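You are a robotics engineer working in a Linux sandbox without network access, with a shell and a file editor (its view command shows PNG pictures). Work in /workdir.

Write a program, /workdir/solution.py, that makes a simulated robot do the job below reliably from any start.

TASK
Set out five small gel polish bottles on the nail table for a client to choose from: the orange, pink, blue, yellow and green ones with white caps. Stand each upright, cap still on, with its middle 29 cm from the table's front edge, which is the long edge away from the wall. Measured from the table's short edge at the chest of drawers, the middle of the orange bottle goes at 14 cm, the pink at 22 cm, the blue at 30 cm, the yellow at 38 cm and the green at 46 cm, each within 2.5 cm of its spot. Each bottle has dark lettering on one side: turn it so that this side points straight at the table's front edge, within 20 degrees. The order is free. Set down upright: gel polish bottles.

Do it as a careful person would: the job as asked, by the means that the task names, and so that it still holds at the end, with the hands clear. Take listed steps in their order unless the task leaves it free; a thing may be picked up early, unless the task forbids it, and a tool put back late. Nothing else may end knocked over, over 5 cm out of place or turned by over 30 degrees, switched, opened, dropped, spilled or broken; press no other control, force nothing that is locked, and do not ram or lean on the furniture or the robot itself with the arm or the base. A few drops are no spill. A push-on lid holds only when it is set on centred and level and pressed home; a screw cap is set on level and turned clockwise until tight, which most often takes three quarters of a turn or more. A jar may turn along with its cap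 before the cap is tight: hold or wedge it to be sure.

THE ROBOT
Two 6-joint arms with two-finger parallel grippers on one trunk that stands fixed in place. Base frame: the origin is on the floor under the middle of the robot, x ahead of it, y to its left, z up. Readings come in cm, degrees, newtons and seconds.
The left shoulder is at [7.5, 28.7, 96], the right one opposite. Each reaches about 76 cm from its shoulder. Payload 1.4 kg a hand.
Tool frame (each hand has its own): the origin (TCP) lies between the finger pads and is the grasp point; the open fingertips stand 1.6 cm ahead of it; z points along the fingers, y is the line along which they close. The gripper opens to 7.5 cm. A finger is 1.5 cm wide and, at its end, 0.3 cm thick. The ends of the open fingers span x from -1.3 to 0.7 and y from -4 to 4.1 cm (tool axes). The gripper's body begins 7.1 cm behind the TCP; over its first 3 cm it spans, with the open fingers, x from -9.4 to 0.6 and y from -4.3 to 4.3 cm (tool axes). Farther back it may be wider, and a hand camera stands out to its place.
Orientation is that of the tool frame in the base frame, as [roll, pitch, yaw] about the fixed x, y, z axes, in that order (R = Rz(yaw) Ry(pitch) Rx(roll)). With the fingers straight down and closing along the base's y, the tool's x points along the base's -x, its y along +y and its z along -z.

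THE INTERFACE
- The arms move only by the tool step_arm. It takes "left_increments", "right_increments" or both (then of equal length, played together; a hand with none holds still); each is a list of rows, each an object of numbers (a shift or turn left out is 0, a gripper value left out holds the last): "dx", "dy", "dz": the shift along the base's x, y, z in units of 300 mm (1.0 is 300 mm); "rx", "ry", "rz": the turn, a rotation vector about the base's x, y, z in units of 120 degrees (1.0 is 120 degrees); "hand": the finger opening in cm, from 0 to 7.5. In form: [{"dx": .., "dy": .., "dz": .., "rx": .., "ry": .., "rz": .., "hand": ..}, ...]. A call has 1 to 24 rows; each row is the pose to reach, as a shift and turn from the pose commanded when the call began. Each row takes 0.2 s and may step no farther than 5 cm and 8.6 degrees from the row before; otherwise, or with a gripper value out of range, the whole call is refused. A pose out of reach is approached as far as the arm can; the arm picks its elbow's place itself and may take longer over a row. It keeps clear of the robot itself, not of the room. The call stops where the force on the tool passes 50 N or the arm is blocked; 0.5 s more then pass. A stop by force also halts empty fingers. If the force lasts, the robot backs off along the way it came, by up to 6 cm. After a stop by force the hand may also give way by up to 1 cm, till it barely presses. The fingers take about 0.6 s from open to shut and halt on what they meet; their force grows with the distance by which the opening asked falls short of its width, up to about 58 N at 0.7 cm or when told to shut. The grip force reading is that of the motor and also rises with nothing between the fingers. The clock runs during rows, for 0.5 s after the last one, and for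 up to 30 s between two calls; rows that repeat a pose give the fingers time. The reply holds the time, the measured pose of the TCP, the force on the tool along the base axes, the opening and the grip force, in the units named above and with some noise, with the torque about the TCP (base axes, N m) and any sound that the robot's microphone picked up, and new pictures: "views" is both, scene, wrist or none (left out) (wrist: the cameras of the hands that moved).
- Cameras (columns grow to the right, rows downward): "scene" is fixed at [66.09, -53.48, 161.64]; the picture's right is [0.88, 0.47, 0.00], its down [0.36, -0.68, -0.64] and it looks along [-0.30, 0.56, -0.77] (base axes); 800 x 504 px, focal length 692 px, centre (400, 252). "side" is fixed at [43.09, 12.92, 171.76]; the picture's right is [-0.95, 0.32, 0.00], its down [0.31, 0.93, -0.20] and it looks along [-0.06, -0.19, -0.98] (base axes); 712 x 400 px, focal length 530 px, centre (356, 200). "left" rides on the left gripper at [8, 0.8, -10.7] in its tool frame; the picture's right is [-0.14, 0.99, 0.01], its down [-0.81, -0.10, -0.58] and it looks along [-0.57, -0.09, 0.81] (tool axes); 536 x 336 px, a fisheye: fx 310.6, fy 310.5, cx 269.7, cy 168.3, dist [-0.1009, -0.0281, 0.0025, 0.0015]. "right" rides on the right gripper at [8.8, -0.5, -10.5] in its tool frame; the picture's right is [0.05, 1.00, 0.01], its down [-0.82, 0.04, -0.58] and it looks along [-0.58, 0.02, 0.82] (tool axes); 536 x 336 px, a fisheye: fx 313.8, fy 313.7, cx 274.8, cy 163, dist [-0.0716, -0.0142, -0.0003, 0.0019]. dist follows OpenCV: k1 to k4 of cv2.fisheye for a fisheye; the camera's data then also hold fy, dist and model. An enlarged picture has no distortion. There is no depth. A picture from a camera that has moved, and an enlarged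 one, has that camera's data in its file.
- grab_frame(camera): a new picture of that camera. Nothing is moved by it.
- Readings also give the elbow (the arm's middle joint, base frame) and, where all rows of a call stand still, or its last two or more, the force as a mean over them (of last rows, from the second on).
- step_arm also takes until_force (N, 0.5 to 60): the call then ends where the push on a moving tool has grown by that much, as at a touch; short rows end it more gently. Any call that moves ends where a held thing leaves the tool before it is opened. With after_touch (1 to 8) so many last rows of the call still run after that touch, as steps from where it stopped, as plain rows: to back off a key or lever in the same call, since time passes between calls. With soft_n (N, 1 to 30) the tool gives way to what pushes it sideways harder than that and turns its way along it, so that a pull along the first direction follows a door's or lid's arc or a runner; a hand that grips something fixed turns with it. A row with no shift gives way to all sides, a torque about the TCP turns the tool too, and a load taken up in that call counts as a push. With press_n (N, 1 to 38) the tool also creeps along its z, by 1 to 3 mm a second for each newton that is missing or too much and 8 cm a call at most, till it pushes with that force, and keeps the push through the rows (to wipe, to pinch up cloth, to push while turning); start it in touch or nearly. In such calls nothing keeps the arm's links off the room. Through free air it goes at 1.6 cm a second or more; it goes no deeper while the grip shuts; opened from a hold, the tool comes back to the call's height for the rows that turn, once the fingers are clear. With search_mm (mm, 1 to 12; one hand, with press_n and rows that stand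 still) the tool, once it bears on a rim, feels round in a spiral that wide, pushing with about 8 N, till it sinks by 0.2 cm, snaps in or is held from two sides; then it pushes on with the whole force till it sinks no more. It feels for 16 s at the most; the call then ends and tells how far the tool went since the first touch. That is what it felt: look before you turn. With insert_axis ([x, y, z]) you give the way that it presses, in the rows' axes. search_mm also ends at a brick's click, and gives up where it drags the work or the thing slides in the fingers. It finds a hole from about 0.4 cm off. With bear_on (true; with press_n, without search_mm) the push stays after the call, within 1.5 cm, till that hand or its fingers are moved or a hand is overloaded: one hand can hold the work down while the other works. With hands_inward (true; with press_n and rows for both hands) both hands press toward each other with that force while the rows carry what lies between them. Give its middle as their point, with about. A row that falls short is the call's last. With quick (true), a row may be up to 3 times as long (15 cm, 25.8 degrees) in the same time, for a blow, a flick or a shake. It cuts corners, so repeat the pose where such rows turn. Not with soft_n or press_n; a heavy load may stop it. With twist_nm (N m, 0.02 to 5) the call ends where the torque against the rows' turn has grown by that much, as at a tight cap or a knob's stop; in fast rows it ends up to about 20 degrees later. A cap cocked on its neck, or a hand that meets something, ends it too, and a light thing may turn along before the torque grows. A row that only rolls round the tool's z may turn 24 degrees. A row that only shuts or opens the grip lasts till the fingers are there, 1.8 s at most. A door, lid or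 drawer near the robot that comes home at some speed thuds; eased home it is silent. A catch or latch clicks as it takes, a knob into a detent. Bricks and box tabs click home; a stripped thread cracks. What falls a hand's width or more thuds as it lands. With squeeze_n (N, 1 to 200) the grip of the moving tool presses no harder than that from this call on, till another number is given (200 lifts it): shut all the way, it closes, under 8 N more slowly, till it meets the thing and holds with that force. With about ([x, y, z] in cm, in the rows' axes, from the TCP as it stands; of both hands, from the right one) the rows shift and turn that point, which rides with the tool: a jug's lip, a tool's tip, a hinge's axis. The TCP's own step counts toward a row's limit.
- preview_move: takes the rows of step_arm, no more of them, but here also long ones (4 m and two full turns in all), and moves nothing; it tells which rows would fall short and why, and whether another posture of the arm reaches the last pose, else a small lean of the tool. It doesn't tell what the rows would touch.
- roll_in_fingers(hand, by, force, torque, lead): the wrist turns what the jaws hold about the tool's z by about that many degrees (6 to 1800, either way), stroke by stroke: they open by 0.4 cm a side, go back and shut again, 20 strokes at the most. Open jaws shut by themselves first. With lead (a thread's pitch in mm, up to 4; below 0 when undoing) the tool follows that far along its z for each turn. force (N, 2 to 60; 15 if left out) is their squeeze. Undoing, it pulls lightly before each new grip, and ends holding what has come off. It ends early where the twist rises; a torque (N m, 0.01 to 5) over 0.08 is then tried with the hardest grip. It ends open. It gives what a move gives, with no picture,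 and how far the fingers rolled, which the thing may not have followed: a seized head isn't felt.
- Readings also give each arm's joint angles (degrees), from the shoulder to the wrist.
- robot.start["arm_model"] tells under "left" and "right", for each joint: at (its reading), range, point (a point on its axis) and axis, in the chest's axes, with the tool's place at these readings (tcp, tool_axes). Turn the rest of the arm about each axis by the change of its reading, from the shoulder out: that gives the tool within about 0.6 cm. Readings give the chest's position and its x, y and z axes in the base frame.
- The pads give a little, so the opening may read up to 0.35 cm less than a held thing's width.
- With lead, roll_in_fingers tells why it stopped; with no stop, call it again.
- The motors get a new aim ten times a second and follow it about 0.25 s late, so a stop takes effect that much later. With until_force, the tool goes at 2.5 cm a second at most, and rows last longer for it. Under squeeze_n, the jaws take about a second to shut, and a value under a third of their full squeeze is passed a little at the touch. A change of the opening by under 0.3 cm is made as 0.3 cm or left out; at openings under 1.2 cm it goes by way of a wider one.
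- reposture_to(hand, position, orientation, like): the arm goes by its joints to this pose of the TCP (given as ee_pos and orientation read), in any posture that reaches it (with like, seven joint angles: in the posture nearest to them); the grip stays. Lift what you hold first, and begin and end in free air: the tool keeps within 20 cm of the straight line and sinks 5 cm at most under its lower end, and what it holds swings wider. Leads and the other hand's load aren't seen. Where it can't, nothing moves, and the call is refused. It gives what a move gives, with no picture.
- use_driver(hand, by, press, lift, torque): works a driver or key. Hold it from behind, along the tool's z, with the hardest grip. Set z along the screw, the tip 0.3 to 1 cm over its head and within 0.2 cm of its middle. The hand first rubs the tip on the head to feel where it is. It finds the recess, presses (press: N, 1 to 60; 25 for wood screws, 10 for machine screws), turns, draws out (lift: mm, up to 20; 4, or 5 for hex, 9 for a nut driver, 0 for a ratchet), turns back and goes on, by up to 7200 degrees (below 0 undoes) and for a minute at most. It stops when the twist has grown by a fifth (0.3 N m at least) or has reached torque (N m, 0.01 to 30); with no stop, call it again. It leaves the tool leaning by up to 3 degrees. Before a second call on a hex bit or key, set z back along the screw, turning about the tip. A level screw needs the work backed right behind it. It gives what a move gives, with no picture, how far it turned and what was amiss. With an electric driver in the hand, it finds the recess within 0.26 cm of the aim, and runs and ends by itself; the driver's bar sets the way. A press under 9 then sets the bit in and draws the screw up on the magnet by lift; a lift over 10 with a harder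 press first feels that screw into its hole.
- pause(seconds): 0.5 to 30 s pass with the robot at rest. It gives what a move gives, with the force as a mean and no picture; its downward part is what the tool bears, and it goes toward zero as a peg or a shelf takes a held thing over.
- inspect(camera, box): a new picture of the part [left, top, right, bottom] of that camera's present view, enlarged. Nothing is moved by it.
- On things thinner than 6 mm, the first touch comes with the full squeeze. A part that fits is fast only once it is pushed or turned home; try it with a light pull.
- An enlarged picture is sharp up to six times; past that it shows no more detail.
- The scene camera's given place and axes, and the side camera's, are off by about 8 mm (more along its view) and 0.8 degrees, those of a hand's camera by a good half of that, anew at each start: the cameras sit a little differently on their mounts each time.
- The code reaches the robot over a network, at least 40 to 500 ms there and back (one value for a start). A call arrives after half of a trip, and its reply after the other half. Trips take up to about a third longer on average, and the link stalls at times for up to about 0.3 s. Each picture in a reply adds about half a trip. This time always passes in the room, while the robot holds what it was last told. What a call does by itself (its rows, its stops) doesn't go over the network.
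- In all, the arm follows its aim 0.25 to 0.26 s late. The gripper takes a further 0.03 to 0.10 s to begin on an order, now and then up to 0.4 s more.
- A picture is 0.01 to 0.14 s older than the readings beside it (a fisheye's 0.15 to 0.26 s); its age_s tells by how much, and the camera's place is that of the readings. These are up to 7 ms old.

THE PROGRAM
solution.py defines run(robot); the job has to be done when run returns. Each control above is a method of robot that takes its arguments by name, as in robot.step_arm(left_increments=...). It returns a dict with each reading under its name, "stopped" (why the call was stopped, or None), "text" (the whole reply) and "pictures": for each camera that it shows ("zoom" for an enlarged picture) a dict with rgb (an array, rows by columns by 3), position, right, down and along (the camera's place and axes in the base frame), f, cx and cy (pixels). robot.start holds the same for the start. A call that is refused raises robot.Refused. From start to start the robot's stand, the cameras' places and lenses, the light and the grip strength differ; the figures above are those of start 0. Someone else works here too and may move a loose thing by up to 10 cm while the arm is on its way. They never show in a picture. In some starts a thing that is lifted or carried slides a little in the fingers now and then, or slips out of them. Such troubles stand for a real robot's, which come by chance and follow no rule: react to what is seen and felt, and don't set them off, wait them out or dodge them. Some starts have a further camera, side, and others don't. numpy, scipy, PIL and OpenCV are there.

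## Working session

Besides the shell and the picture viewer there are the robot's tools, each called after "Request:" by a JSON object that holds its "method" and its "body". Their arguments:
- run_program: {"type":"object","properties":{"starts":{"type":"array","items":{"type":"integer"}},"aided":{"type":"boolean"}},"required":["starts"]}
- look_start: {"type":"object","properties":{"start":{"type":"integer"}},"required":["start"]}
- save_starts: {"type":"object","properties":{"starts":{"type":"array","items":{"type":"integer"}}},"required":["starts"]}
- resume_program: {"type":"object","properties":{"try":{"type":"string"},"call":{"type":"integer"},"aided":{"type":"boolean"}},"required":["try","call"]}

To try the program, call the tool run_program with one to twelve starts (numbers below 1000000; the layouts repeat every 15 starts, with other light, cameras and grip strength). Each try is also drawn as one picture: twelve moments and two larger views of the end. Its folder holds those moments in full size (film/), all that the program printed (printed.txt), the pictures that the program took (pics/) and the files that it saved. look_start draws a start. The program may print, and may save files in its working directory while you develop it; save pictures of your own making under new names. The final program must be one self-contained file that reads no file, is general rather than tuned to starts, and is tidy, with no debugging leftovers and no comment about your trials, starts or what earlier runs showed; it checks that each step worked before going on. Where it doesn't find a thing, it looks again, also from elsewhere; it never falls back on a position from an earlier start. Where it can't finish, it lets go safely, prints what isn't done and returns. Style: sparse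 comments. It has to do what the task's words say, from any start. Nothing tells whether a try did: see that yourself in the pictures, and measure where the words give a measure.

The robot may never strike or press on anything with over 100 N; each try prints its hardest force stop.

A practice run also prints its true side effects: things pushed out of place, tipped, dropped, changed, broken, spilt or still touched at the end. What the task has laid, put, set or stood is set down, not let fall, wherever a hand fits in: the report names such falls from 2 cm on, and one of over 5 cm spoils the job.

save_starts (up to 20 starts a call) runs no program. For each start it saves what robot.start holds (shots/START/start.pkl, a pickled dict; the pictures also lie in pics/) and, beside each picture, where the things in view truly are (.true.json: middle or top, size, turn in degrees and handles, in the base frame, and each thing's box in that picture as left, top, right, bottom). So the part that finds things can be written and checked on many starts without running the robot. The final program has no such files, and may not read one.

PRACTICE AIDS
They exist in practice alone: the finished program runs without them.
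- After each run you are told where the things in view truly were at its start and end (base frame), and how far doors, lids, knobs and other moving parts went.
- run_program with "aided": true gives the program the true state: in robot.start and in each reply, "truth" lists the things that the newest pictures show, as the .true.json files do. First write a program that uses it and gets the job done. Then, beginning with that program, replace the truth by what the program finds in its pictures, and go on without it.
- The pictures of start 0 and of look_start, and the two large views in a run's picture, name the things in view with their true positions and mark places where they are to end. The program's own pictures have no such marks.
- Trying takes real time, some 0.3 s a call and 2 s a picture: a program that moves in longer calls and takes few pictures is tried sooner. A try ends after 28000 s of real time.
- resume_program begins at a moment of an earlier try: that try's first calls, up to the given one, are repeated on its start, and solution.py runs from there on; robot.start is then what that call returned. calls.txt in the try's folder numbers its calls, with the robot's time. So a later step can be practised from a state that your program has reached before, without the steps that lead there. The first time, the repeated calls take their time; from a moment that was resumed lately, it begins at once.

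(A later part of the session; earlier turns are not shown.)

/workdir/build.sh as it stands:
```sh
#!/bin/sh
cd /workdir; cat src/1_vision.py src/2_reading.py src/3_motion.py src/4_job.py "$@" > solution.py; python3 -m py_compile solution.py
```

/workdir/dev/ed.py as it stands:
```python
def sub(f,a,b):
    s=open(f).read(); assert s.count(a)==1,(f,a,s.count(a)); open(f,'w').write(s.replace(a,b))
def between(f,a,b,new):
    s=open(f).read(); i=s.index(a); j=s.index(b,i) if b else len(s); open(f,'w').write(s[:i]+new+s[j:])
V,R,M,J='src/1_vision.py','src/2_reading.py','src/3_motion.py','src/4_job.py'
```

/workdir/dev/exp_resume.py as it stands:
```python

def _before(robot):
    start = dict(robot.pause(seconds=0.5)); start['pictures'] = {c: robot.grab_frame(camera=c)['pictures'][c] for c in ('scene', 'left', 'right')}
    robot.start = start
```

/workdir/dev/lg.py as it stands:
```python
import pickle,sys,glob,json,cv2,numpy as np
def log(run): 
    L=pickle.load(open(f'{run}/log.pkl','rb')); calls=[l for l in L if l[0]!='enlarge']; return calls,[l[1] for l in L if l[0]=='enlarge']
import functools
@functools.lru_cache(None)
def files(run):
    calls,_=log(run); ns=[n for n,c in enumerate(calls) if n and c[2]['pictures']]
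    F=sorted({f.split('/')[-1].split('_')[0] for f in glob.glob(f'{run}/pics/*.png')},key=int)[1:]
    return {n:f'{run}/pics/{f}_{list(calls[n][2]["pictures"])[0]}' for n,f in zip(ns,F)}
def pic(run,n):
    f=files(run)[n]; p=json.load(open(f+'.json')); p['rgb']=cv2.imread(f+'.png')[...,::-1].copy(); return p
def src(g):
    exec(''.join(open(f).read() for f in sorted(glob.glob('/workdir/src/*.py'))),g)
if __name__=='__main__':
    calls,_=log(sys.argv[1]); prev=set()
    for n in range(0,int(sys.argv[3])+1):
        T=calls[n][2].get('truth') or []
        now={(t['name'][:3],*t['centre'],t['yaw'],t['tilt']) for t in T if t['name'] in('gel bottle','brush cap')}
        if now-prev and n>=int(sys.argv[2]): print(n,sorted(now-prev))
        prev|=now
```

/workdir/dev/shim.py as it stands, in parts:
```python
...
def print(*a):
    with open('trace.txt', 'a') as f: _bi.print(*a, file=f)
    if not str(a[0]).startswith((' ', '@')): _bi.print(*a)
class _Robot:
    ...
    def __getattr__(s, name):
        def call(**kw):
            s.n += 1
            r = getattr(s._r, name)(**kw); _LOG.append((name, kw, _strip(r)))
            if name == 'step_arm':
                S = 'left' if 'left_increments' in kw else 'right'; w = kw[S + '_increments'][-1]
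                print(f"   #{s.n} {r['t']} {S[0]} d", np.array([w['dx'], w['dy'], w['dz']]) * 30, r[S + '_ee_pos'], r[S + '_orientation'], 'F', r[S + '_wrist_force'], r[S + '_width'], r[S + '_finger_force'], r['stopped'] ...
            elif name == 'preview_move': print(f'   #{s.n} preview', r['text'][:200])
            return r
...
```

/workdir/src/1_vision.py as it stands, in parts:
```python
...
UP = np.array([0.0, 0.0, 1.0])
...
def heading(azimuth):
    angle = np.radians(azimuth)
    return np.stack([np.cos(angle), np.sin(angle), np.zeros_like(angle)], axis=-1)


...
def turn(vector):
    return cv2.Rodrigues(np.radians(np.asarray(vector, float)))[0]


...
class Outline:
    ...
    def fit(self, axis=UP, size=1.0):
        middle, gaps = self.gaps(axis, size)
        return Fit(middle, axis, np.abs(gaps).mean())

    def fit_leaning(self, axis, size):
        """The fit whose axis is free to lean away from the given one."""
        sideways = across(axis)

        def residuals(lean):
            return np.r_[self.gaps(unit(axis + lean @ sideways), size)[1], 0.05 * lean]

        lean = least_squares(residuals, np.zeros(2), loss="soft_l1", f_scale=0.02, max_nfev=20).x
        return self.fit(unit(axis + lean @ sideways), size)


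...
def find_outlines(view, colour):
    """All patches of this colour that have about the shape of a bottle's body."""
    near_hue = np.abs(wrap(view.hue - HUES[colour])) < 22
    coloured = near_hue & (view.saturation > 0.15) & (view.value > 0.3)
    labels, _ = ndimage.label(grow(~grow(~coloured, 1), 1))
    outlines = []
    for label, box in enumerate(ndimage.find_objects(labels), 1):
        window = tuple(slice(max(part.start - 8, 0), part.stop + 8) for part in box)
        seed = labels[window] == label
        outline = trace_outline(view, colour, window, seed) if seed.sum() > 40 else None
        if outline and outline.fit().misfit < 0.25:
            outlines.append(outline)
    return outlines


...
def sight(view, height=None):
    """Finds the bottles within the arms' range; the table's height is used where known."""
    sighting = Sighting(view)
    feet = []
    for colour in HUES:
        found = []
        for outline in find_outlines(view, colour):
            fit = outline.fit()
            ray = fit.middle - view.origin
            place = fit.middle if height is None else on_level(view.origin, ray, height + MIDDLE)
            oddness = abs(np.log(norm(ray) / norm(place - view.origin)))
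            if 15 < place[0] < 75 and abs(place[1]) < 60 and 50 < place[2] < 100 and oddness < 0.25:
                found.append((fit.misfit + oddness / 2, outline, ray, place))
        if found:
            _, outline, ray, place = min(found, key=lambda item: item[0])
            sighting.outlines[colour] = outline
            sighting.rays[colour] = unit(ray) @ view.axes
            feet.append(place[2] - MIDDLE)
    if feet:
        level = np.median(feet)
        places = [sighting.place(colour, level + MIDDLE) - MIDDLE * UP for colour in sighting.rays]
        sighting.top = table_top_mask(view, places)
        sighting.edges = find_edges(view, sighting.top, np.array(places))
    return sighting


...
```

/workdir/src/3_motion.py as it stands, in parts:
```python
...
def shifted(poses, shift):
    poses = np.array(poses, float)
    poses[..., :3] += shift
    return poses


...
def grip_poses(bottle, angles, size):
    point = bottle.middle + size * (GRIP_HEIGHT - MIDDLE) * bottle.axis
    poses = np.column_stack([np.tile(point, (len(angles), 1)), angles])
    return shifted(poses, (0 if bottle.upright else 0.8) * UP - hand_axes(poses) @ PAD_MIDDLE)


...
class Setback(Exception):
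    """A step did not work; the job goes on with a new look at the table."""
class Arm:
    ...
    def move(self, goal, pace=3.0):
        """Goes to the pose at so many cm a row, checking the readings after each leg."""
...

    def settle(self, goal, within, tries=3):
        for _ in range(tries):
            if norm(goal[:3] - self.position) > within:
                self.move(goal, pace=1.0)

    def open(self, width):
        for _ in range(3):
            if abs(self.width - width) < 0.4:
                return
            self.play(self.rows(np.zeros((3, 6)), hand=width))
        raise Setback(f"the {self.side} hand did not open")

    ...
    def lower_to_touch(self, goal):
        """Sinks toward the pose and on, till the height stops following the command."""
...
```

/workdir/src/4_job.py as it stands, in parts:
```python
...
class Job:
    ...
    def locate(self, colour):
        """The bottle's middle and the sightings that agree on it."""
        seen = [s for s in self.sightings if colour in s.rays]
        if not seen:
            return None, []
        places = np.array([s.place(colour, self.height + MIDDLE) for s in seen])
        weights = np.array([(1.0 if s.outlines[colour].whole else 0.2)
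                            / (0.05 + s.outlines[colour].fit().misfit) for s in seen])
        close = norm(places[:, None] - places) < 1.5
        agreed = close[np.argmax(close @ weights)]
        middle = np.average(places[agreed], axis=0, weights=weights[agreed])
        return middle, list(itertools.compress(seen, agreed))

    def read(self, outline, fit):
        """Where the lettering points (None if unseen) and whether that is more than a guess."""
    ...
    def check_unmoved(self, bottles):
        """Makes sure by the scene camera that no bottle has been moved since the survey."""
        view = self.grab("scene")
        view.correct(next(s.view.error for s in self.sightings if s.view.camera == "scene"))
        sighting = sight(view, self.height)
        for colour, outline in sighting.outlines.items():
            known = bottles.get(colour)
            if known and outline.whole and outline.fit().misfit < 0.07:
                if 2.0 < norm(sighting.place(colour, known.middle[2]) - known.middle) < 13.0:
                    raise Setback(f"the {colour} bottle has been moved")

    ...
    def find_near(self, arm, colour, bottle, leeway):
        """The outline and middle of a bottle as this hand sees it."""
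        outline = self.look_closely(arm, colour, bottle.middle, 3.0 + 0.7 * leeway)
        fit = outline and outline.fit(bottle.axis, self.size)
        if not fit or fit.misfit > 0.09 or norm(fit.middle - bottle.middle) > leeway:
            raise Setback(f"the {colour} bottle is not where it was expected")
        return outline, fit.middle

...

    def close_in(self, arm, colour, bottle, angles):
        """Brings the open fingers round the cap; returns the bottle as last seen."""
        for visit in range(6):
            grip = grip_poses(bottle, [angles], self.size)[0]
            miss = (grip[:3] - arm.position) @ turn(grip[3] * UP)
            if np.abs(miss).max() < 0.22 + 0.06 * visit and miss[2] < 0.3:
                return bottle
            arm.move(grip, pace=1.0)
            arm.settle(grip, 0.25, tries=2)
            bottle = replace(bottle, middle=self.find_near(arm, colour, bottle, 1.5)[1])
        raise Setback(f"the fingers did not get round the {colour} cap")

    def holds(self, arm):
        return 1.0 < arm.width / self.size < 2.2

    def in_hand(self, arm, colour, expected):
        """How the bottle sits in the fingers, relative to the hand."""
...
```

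View /workdir/dev/v.png

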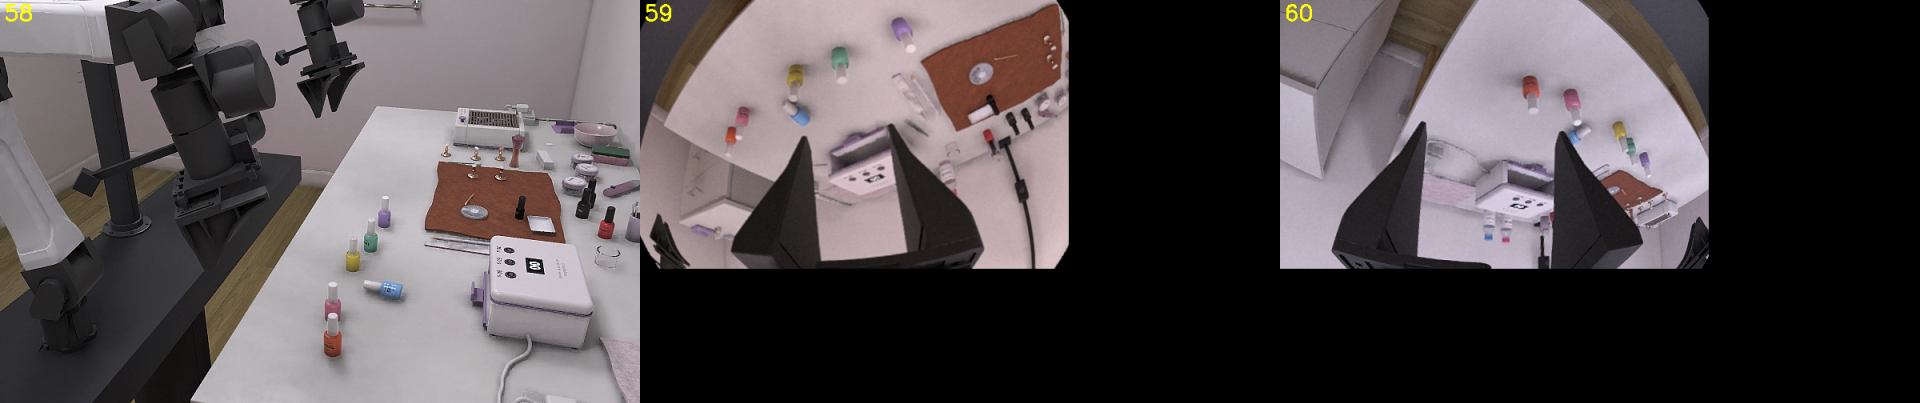

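```bash
cd /workdir && python3 - <<'E'
exec(open('dev/ed.py').read())
sub(V,"    def fit_leaning(self, axis, size):",'''    def rough_fit(self):
        """The fit of a standing bottle or, where only that is good, of a lying one."""
        standing = self.fit()
        if standing.misfit < 0.12:
            return standing
        lying = min(map(self.fit, heading(np.arange(0.0, 180.0, 15.0))), key=lambda fit: fit.misfit)
        return lying if lying.misfit < 0.09 else standing

    def fit_leaning(self, axis, size):''')
sub(V,"if outline and outline.fit().misfit < 0.25:","if outline and outline.rough_fit().misfit < 0.25:")
sub(V,"            fit = outline.fit()\n            ray =","            fit = outline.rough_fit()\n            ray =")
sub(J,"(0.05 + s.outlines[colour].fit().misfit)","(0.05 + s.outlines[colour].rough_fit().misfit)")
sub(J,"outline.whole and outline.fit().misfit < 0.07","outline.whole and outline.rough_fit().misfit < 0.07")
E
cat > dev/t1s.sh <<'E'
python3 /workdir/dev/t1.py "range(60)" $1 | python3 -c "
import sys,re
for l in sys.stdin:
    m=re.search(r'res (\S+)',l)
    if not m or float(m.group(1))>0.35: print(l,end='')
"
E
sh dev/t1s.sh; ./build.sh dev/shim.py dev/exp_resume.py
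```

```text
7 h-0.9 [-0.4  0.2  0. ] 0.1 rel [0.  0.1] [-0.  -0.1] res 0.5 sc6:0.0,- ri5:0.0,0.0 le6:0.1,0.0 si6:0.1,0.0 0.7 0.1
10 h-2.8 [-0.6 -0.3 -0.2] -0.3 rel [0.1 0. ] [ 0. -0.] res 0.4 sc6:0.0,0.1 ri6:0.1,0.1 le5:0.1,0.0 si6:0.0,- 0.6 0.2
31 h-3.3 [-0.1 -0.6 -0.7] -0.4 rel [0.1 0.1] [-0.1 -0. ] res 0.5 sc6:0.1,0.1 ri6:0.0,- le6:0.1,0.0 si6:0.0,0.0 0.6 0.1
32 h-0.6 [-0.1 -0.   0.1] -0.2 rel [0.  0.1] [-0.1  0. ] res 0.4 sc6:0.0,0.0 ri6:0.1,0.0 le6:0.0,0.0 si6:0.1,0.0 0.6 0.2
40 h0.5 [-0.7 -0.2 -0.5] -0.0 rel [0.3 0.3] [0.3 1. ] res 0.5 sc6:0.0,0.0 ri6:0.0,0.0 le6:0.0,0.0 si3:0.1,0.0 0.6 0.1
```

Request:
{"method": "resume_program", "body": {"try": "019_start20", "call": 54, "aided": true}}

```text
start 20: the program ran to its end; ended at 352 s after 248 calls; force stops 0; side effects: none; picture: runs/020_start20/film.png
truly, at the start (base frame, cm): gel bottle middle [39.1, -13.1, 79.0], turned -30.0 degrees; nail table top [67.7, 47.1, 76.7], turned -90.0 degrees; gel bottle middle [37.0, -5.1, 79.0], turned -160.0 degrees; gel bottle middle [39.0, 2.9, 79.0], turned -145.0 degrees; gel bottle middle [36.9, 10.9, 79.0], turned -140.0 degrees; gel bottle middle [38.9, 18.9, 79.0], turned -40.0 degrees; brush cap middle [36.9, 10.9, 80.5], turned -140.0 degrees; brush cap middle [38.9, 18.9, 80.5], turned -40.0 degrees; brush cap middle [39.0, 2.9, 80.5], turned -145.0 degrees; brush cap middle [39.8, 29.9, 80.5], turned 90.0 degrees; gel bottle middle [39.8, 29.9, 79.0], turned 90.0 degrees; brush cap middle [37.0, -5.1, 80.5], turned -160.0 degrees; brush cap middle [39.1, -13.1, 80.5], turned -30.0 degrees; worn emery board middle [58.3, 23.8, 76.9], turned -2.0 degrees; thirty second key middle [64.9, 10.6, 85.4], slid to -0.0 (shut 0.0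, open 0.2); wax picker pencil middle [58.8, 26.7, 77.1], turned 1.0 degrees
truly, at the end (base frame, cm): gel bottle middle [51.1, -13.7, 79.0], turned -88.0 degrees; nail table top [67.7, 47.1, 76.7], turned -90.0 degrees; gel bottle middle [51.2, -5.8, 79.0], turned -87.0 degrees; gel bottle middle [50.6, 2.3, 79.0], turned -92.0 degrees; gel bottle middle [51.2, 10.1, 79.0], turned -92.0 degrees; gel bottle middle [51.5, 18.4, 79.0], turned -93.0 degrees; brush cap middle [39.8, 29.9, 80.5], turned 90.0 degrees; gel bottle middle [39.8, 29.9, 79.0], turned 90.0 degrees; brush cap middle [51.5, 18.4, 80.5], turned -93.0 degrees; brush cap middle [51.1, -13.7, 80.5], turned -88.0 degrees; brush cap middle [51.2, 10.1, 80.5], turned -92.0 degrees; brush cap middle [51.2, -5.8, 80.5], turned -87.0 degrees; brush cap middle [50.6, 2.3, 80.5], turned -92.0 degrees; worn emery board middle [58.3, 23.8, 76.9], turned -2.0 degrees; wax picker pencil middle [58.8, 26.7, 77.1], turned 1.0 degrees; rhinestone wheel cover middle [58.9, 40.1, 77.8], turned to 178.6 degrees (shut 0.0, open 360.0)
truly, parts that move: thirty second key slides from 0 (shut) to 2 (open) mm: -0 at the start, -0 to -0 on the way, -0 at the end; rhinestone wheel cover turns from 0 (shut) to 360 (open) degrees: 178.6 at the start, 178.6 to 178.6 on the way, 178.6 at the end; sixty second key slides from 0 (shut) to 2 (open) mm: -0 at the start, -0 to -0 on the way, -0 at the end; ninety second key slides from 0 (shut) to 2 (open) mm: -0 at the start, -0 to -0 on the way, -0 at the end; curing lamp drawer slides from 0 (shut) to 100 (open) mm: 0 at the start, 0 to 0 on the way, 0 at the end; tweezer arm turns from 0 (shut) to 3 (open) degrees: -0 at the start, -0 to -0 on the way, -0 at the end
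All five bottles stand on their spots with the lettering to the front.
```

```bash
cd /workdir; grep -E 'choose|SETUP|Looking' runs/020_start20/trace.txt | cut -c1-260; awk '/choose: blue/{c++} c==1' runs/020_start20/trace.txt | cut -c1-150 | grep -v 'd \[' ; n=$(grep -m1 'choose: blue' runs/020_start20/trace.txt | sed 's/@\([0-9]*\).*/\1/'); python3 dev/lg.py runs/020_start20 $n $((n+45)) | cut -c1-120
```

```text
@17 choose: green left [38.49 18.49 82.88 50.   25.  ] [50.34 17.91 82.88  0.17 25.  ] [0. 0. 0.] 0.4 (0.3s)
@57 choose: yellow left [ 36.58  11.14  82.93 -50.    25.  ] [50.39  9.89 82.93 -0.27 25.  ] [0. 0. 0.] 0.4 (0.3s)
@91 choose: orange right [ 38.92 -13.6   82.94  60.    25.  ] [ 50.65 -14.12  82.94   0.18  25.  ] [0. 0. 0.] 0.5 (0.2s)
@128 choose: pink right [ 36.67  -4.99  82.9  -35.    25.  ] [50.61 -6.42 82.9  34.39 25.  ] [0. 0. 0.] 0.9 (0.2s)
@168 choose: blue left [40.78  3.97 78.65 -6.   35.  ] [ 36.78  11.39  83.49  90.   -55.  ] [-0. -0.  0.] 3.2 (0.5s)
@213 choose: blue left [  37.84   13.03   82.93 -120.     25.  ] [50.48  1.7  82.93 19.91 25.  ] [0. 0. 0.] 2.9 (0.1s)
@168 choose: blue left [40.78  3.97 78.65 -6.   35.  ] [ 36.78  11.39  83.49  90.   -55.  ] [-0. -0.  0.] 3.2 (0.5s)
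@172 enlarge: left blue [46.7   4.5  76.19] off [ 1.01  1.05 -1.95] misfit 0.092 1.00 (0.0s)
@176 enlarge: left blue [50.24  3.99 76.11] off [ 4.35 -0.63 -0.71] misfit 0.151 0.82 (0.0s)
@180 enlarge: left blue [50.88  3.97 75.99] off [ 4.77 -0.69 -1.18] misfit 0.185 0.85 (0.0s)
@184 enlarge: left blue [50.8   4.04 75.99] off [ 4.38 -0.66 -1.14] misfit 0.189 0.85 (0.0s)
@186 enlarge: left blue NONE (0.0s)
@186 in_hand: [-3.82  0.1   3.42] [ 0.82 -0.01 -0.57] (0.0s)
@195 enlarge: left blue NONE (0.0s)
@195 in_hand: [-3.82  0.1   3.42] [ 0.82 -0.01 -0.57] (0.0s)
@203 enlarge: left blue [37.3  12.69 78.06] off [-0.5  -0.07  0.15] misfit 0.055 1.00 (0.0s)
@203 read_lettering: False None rel False (0.0s)
@210 enlarge: left blue [37.74 12.69 78.7 ] off [0.12 0.06 0.1 ] misfit 0.025 1.00 (0.0s)
@210 read_lettering: 41 None rel -95 (0.0s)
@211 enlarge: right blue [37.7  12.91 78.63] off [0.09 0.27 0.03] misfit 0.015 1.00 (0.0s)
@211 read_lettering: False None rel False (0.0s)
@212 enlarge: scene blue [37.72 12.52 78.62] off [ 0.1  -0.12  0.02] misfit 0.018 1.00 (0.0s)
@212 read_lettering: False None rel False (0.0s)
@212 survey: [ 22.25 -28.47  76.8 ] 0.7 size 1.020 orange[29.15 14.33] 0 pink[29.32 22.33] 0 blue[15.83 40.93] -140? yellow[29.37 38.23] 0 green[29.72
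   #213 preview every row is in reach
185 [('bru', 43.7, 4.0, 78.1, 82.0, 90), ('gel', 45.3, 3.8, 78.1, 82.0, 90)]
187 [('bru', 43.6, 7.1, 80.4, 82.0, 87), ('gel', 45.1, 7.0, 80.3, 82.0, 87)]
188 [('bru', 44.1, 4.7, 83.8, 83.0, 90), ('gel', 45.6, 4.5, 83.8, 83.0, 90)]
189 [('bru', 43.3, 5.8, 83.6, 85.0, 76), ('gel', 44.8, 5.9, 83.2, 85.0, 76)]
190 [('bru', 42.2, 8.1, 82.2, 89.0, 60), ('gel', 43.4, 8.7, 81.5, 89.0, 60)]
191 [('bru', 41.0, 9.7, 81.7, 97.0, 45), ('gel', 41.9, 10.3, 80.6, 97.0, 45)]
192 [('bru', 39.6, 11.2, 80.8, 108.0, 29), ('gel', 40.1, 11.8, 79.4, 108.0, 29)]
193 [('bru', 38.0, 12.3, 80.8, 121.0, 15), ('gel', 38.2, 12.7, 79.3, 121.0, 15)]
194 [('bru', 37.4, 13.0, 81.3, 136.0, 5), ('gel', 37.5, 12.9, 79.7, 136.0, 5)]
196 [('bru', 37.5, 13.0, 81.2, 136.0, 5), ('gel', 37.6, 13.0, 79.7, 136.0, 5)]
197 [('bru', 37.5, 12.9, 81.1, 136.0, 6), ('gel', 37.7, 12.9, 79.5, 136.0, 6)]
198 [('bru', 37.3, 13.0, 80.7, 136.0, 5), ('gel', 37.4, 12.9, 79.1, 136.0, 5)]
199 [('bru', 37.4, 12.9, 80.7, 136.0, 5), ('gel', 37.5, 12.9, 79.1, 136.0, 5)]
200 [('bru', 37.5, 12.8, 80.7, 136.0, 6), ('gel', 37.6, 12.8, 79.1, 136.0, 6)]
201 [('bru', 37.7, 12.7, 80.5, 137.0, 0), ('gel', 37.7, 12.7, 79.0, 137.0, 0)]
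```

```bash
cd /workdir && grep -E '#18[3-9] |#190 ' runs/020_start20/trace.txt | cut -c1-200; python3 - <<'E'
import sys; sys.path.insert(0,'/workdir/dev')
from lg import *
calls,_=log('/workdir/runs/020_start20')
for n in (185,187,188): print(calls[n][2]['left_joint angles'], calls[n][2]['text'][:160].replace('\n',' | '))
print([ {k:round(v,3) for k,v in r.items()} for r in calls[187][1]['left_increments']])
E
```

```text
   #183 265.6 l d [ 0.28  0.27 -0.13] [41.26, 4.95, 77.77] [-179.4, 34.2, 173.9] F [-11.0, -1.5, 15.7] 4.6 0.1 
   #185 272.0 l d [0. 0. 0.] [41.52, 5.2, 77.77] [-179.9, 34.5, 173.6] F [-11.0, 1.5, 15.1] 1.54 16.1 
   #187 274.2 l d [0.   0.   5.94] [41.19, 7.92, 80.28] [175.5, 31.8, 173.7] F [-0.7, 0.2, -3.2] 1.52 16.0 
   #188 276.1 l d [ 0.33 -2.72  3.43] [41.65, 5.54, 83.58] [178.9, 34.8, 173.3] F [0.8, 0.8, -2.9] 1.52 16.2 
   #189 277.8 l d [-0.76  1.05 -0.47] [41.05, 6.22, 84.17] [-179.0, 20.9, -170.4] F [-4.3, 2.8, -0.7] 1.52 16.4 
   #190 279.4 l d [-0.78  1.77 -0.46] [40.4, 7.95, 83.7] [179.8, 5.0, -154.3] F [-4.1, 2.0, 0.5] 1.52 16.6 
[39.0, 33.5, 0.0, 114.6, 1.7, 107.7, 27.9] t: 272.0 | left_ee_pos: [41.52, 5.2, 77.77] | left_orientation: [-179.9, 34.5, 173.6] | left_wrist_force: [-11.0, 1.5, 15.1] | left_mean force: [-10.25, -0.51, 15.74] | l
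[37.2, 29.1, 0.0, 113.3, 11.8, 109.7, 27.6] t: 274.2 | left_ee_pos: [41.19, 7.92, 80.28] | left_orientation: [175.5, 31.8, 173.7] | left_wrist_force: [-0.7, 0.2, -3.2] | left_wrist_torque: [-0.08, 0.03, -0.02] | le
[39.0, 25.6, 0.0, 111.0, 13.5, 108.7, 27.6] t: 276.1 | left_ee_pos: [41.65, 5.54, 83.58] | left_orientation: [178.9, 34.8, 173.3] | left_wrist_force: [0.8, 0.8, -2.9] | left_wrist_torque: [-0.02, -0.02, 0.01] | lef
[{'dx': 0.0, 'dy': 0.0, 'dz': 0.033, 'rx': 0.0, 'ry': -0.0, 'rz': 0.0}, {'dx': 0.0, 'dy': 0.0, 'dz': 0.066, 'rx': 0.0, 'ry': -0.0, 'rz': 0.0}, {'dx': 0.0, 'dy': 0.0, 'dz': 0.099, 'rx': 0.0, 'ry': -0.0, 'rz': 0.0}, {'dx': 0.0, 'dy': 0.0, 'dz': 0.132, 'rx': 0.0, 'ry': -0.0, 'rz': 0.0}, {'dx': 0.0, 'dy': 0.0, 'dz': 0.165, 'rx': 0.001, 'ry': -0.0, 'rz': 0.0}, {'dx': 0.0, 'dy': 0.0, 'dz': 0.198, 'rx': 0.001, 'ry': -0.0, 'rz': 0.0}, {'dx': 0.0, 'dy': 0.0, 'dz': 0.198, 'rx': 0.001, 'ry': -0.0, 'rz': 0.0}]
```

```bash
cd /workdir && grep -E '#(17[0-9]|18[0-2]) ' runs/020_start20/trace.txt | cut -c1-140
```

```text
   #170 251.4 l d [ 0.22 -0.39 -4.1 ] [39.59, 3.94, 88.03] [-179.5, 35.7, 174.3] F [0.7, 0.3, 2.4] 4.64 0.1 
   #173 255.0 l d [  1.38   1.2  -10.69] [41.09, 4.78, 77.82] [179.9, 35.7, 174.1] F [-4.8, 3.4, 6.2] 4.64 0.1 
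   #174 256.3 l d [-0.12  0.36 -0.48] [41.13, 4.79, 77.79] [-179.7, 35.4, 174.1] F [-5.0, 0.1, 9.4] 4.62 0.2 
   #175 257.6 l d [-0.16  0.35 -0.45] [41.12, 4.81, 77.78] [-179.6, 35.5, 174.1] F [-3.5, -0.3, 11.2] 4.62 0.1 
   #177 259.1 l d [ 0.07  0.36 -0.1 ] [41.13, 4.83, 77.77] [-179.6, 35.5, 173.9] F [-7.0, -0.9, 10.5] 4.64 0.1 
   #178 260.3 l d [ 0.06  0.34 -0.09] [41.12, 4.85, 77.76] [-179.6, 35.4, 173.8] F [-7.4, -1.6, 11.6] 4.62 0.1 
   #179 261.6 l d [ 0.07  0.32 -0.08] [41.15, 4.89, 77.78] [-179.2, 35.0, 174.0] F [-8.1, -0.2, 11.6] 4.62 0.1 
   #181 263.1 l d [ 0.36  0.32 -0.14] [41.17, 4.9, 77.78] [-179.1, 34.6, 174.1] F [-9.9, -1.1, 12.1] 4.62 0.0 
   #182 264.3 l d [ 0.34  0.31 -0.14] [41.23, 4.94, 77.77] [-179.3, 34.2, 174.0] F [-10.1, -0.3, 12.9] 4.6 0.0 
```

```bash
cd /workdir && python3 - <<'E'
exec(open('dev/ed.py').read())
between(J,"    def close_in(","    def holds(",'''    def close_in(self, arm, colour, bottle, angles):
        """Brings the open fingers round the cap; returns the bottle as last seen."""
        by_touch = (0.0 if bottle.upright else 2.0) * UP
        for visit in range(6):
            aim = shifted(grip_poses(bottle, [angles], self.size)[0], by_touch)
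            miss = (aim[:3] - arm.position) @ turn(aim[3] * UP)
            if np.abs(miss).max() < 0.22 + 0.06 * visit and miss[2] < 0.3:
                if by_touch.any():
                    arm.lower_to_touch(shifted(aim, -by_touch))
                return bottle
            arm.move(aim, pace=1.0)
            arm.settle(aim, 0.25)
            bottle = replace(bottle, middle=self.find_near(arm, colour, bottle, 1.5)[1])
        raise Setback(f"the fingers did not get round the {colour} cap")

''')
sub(M,'''    def settle(self, goal, within, tries=3):
        for _ in range(tries):''','''    def settle(self, goal, within):
        for _ in range(2):''')
E
./build.sh dev/shim.py dev/exp_resume.py; sed -n 218,226p runs/020_start20/calls.txt
```

```text
218 245.2 s grab_frame
219 246.2 s inspect
220 246.5 s inspect
221 246.7 s inspect
222 247.5 s preview_move
223 249.9 s step_arm
224 251.4 s step_arm
225 251.5 s grab_frame
226 251.9 s inspect
```

Request:
{"method": "resume_program", "body": {"try": "020_start20", "call": 218, "aided": true}}

```text
start 20: the program ran to its end; ended at 372 s after 112 calls; force stops 0; side effects: none; picture: runs/021_start20/film.png
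truly, at the start (base frame, cm): gel bottle middle [39.1, -13.1, 79.0], turned -30.0 degrees; nail table top [67.7, 47.1, 76.7], turned -90.0 degrees; gel bottle middle [37.0, -5.1, 79.0], turned -160.0 degrees; gel bottle middle [39.0, 2.9, 79.0], turned -145.0 degrees; gel bottle middle [36.9, 10.9, 79.0], turned -140.0 degrees; gel bottle middle [38.9, 18.9, 79.0], turned -40.0 degrees; brush cap middle [36.9, 10.9, 80.5], turned -140.0 degrees; brush cap middle [38.9, 18.9, 80.5], turned -40.0 degrees; brush cap middle [39.0, 2.9, 80.5], turned -145.0 degrees; brush cap middle [39.8, 29.9, 80.5], turned 90.0 degrees; gel bottle middle [39.8, 29.9, 79.0], turned 90.0 degrees; brush cap middle [37.0, -5.1, 80.5], turned -160.0 degrees; brush cap middle [39.1, -13.1, 80.5], turned -30.0 degrees; worn emery board middle [58.3, 23.8, 76.9], turned -2.0 degrees; thirty second key middle [64.9, 10.6, 85.4], slid to -0.0 (shut 0.0, open 0.2); wax picker pencil middle [58.8, 26.7, 77.1], turned 1.0 degrees
truly, at the end (base frame, cm): gel bottle middle [51.2, -13.8, 79.0], turned -88.0 degrees; nail table top [67.7, 47.1, 76.7], turned -90.0 degrees; gel bottle middle [51.2, -5.7, 79.0], turned -87.0 degrees; gel bottle middle [50.5, 1.8, 79.0], turned -92.0 degrees; gel bottle middle [51.4, 10.1, 79.0], turned -87.0 degrees; gel bottle middle [51.5, 18.4, 79.0], turned -93.0 degrees; brush cap middle [39.8, 29.9, 80.5], turned 90.0 degrees; gel bottle middle [39.8, 29.9, 79.0], turned 90.0 degrees; brush cap middle [51.5, 18.4, 80.5], turned -93.0 degrees; brush cap middle [51.2, -13.8, 80.5], turned -88.0 degrees; brush cap middle [51.4, 10.1, 80.5], turned -87.0 degrees; brush cap middle [51.2, -5.7, 80.5], turned -87.0 degrees; brush cap middle [50.5, 1.8, 80.5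], turned -92.0 degrees; worn emery board middle [58.3, 23.8, 76.9], turned -2.0 degrees; wax picker pencil middle [58.8, 26.7, 77.1], turned 1.0 degrees; rhinestone wheel cover middle [58.9, 40.1, 77.8], turned to 178.6 degrees (shut 0.0, open 360.0)
truly, parts that move: thirty second key slides from 0 (shut) to 2 (open) mm: -0 at the start, -0 to -0 on the way, -0 at the end; rhinestone wheel cover turns from 0 (shut) to 360 (open) degrees: 178.6 at the start, 178.6 to 178.6 on the way, 178.6 at the end; sixty second key slides from 0 (shut) to 2 (open) mm: -0 at the start, -0 to -0 on the way, -0 at the end; tweezer arm turns from 0 (shut) to 3 (open) degrees: -0 at the start, -0 to -0 on the way, -0 at the end; ninety second key slides from 0 (shut) to 2 (open) mm: -0 at the start, -0 to -0 on the way, -0 at the end; curing lamp drawer slides from 0 (shut) to 100 (open) mm: 0 at the start, 0 to 0 on the way, 0 at the end
All five bottles stand on their spots with the lettering to the front.
```

```bash
cd /workdir && awk '/choose: blue/{c++} c==1' runs/021_start20/trace.txt | cut -c1-140 | head -24; ./build.sh dev/shim.py
```

```text
@15 choose: blue left [40.87  3.89 78.45 -6.   35.  ] [ 36.82  11.24  83.31  90.   -55.  ] [-0. -0.  0.] 3.1 (0.7s)
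   #16 253.8 l d [ 12.5  -22.54 -12.11] [39.2, 4.38, 91.47] [-179.6, 34.8, 173.7] F [-2.7, 4.6, -0.3] 4.64 0.1 
   #17 255.3 l d [0. 0. 0.] [39.26, 4.26, 91.41] [-179.7, 34.7, 173.7] F [-2.0, 2.8, -1.0] 7.5 0.0 
@18 camera_shift: left 7.5 None (0.0s)
   #19 257.4 l d [0. 0. 0.] [39.31, 4.24, 91.45] [-179.6, 34.8, 173.8] F [-1.1, 2.1, 0.5] 6.0 0.0 
@20 camera_shift: left 6.0 None (0.0s)
   #21 260.2 l d [0. 0. 0.] [39.31, 4.22, 91.46] [-179.4, 34.8, 174.2] F [-2.0, 1.9, -0.5] 3.29 0.0 
@22 camera_shift: left 3.29 None (0.0s)
   #23 261.9 l d [0. 0. 0.] [39.31, 4.22, 91.46] [-179.4, 34.8, 174.2] F [-2.2, 2.4, 0.7] 4.6 0.1 
@24 camera_shift: left 4.6 None (0.0s)
   #25 263.6 l d [ 0.06 -0.17 -4.12] [39.59, 4.0, 87.76] [-179.7, 35.3, 174.1] F [0.8, -0.3, 1.5] 4.6 0.0 
@27 enlarge: left blue [46.9   4.49 76.04] off [ 1.09  1.12 -1.9 ] misfit 0.094 1.00 (0.0s)
   #28 266.9 l d [ 1.49  1.13 -8.53] [41.16, 4.85, 79.35] [179.7, 35.5, 174.0] F [-0.4, -0.2, 1.8] 4.6 0.1 
   #29 268.2 l d [-0.08  0.28 -0.12] [41.07, 5.19, 79.06] [179.8, 34.9, 173.8] F [0.2, -1.5, 2.9] 4.6 0.1 
@30 enlarge: left blue [49.89  3.98 75.92] off [ 3.87 -0.63 -0.8 ] misfit 0.195 0.81 (0.0s)
   #31 269.7 l d [ 0.45 -0.1   0.57] [41.14, 5.44, 79.03] [179.8, 34.4, 174.0] F [-2.2, 1.6, -0.5] 4.6 0.2 
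   #32 270.9 l d [ 0.38 -0.35  0.6 ] [41.5, 5.1, 79.49] [179.9, 34.7, 173.8] F [-1.7, 0.0, -1.0] 4.6 0.0 
@33 enlarge: left blue [49.33  3.93 76.06] off [ 2.86 -0.64 -1.06] misfit 0.175 0.83 (0.0s)
   #34 272.4 l d [ 0.03 -0.07 -0.94] [41.73, 4.82, 79.25] [-179.6, 35.3, 174.1] F [-2.0, 0.4, 1.6] 4.6 0.0 
   #35 273.7 l d [-0.1   0.1  -0.79] [41.89, 4.78, 78.54] [-179.5, 35.6, 174.1] F [-0.5, 0.1, 2.3] 4.6 0.1 
   #36 274.9 l d [-0.2   0.13 -0.37] [41.73, 4.87, 78.25] [-179.8, 35.2, 173.9] F [-0.3, -0.5, 1.4] 4.6 0.1 
   #37 276.2 l d [-0.1   0.07 -0.35] [41.59, 4.97, 77.87] [-179.8, 35.2, 173.9] F [0.6, -0.3, 2.3] 4.6 0.1 
   #38 277.4 l d [-0.02  0.01 -0.35] [41.56, 4.94, 77.85] [-179.8, 35.1, 174.2] F [-2.7, 3.0, 3.3] 4.6 0.1 
   #39 278.7 l d [-0.    0.03 -0.35] [41.55, 4.93, 77.83] [-179.8, 35.1, 174.2] F [-4.2, 2.2, 6.1] 4.6 0.0 
```

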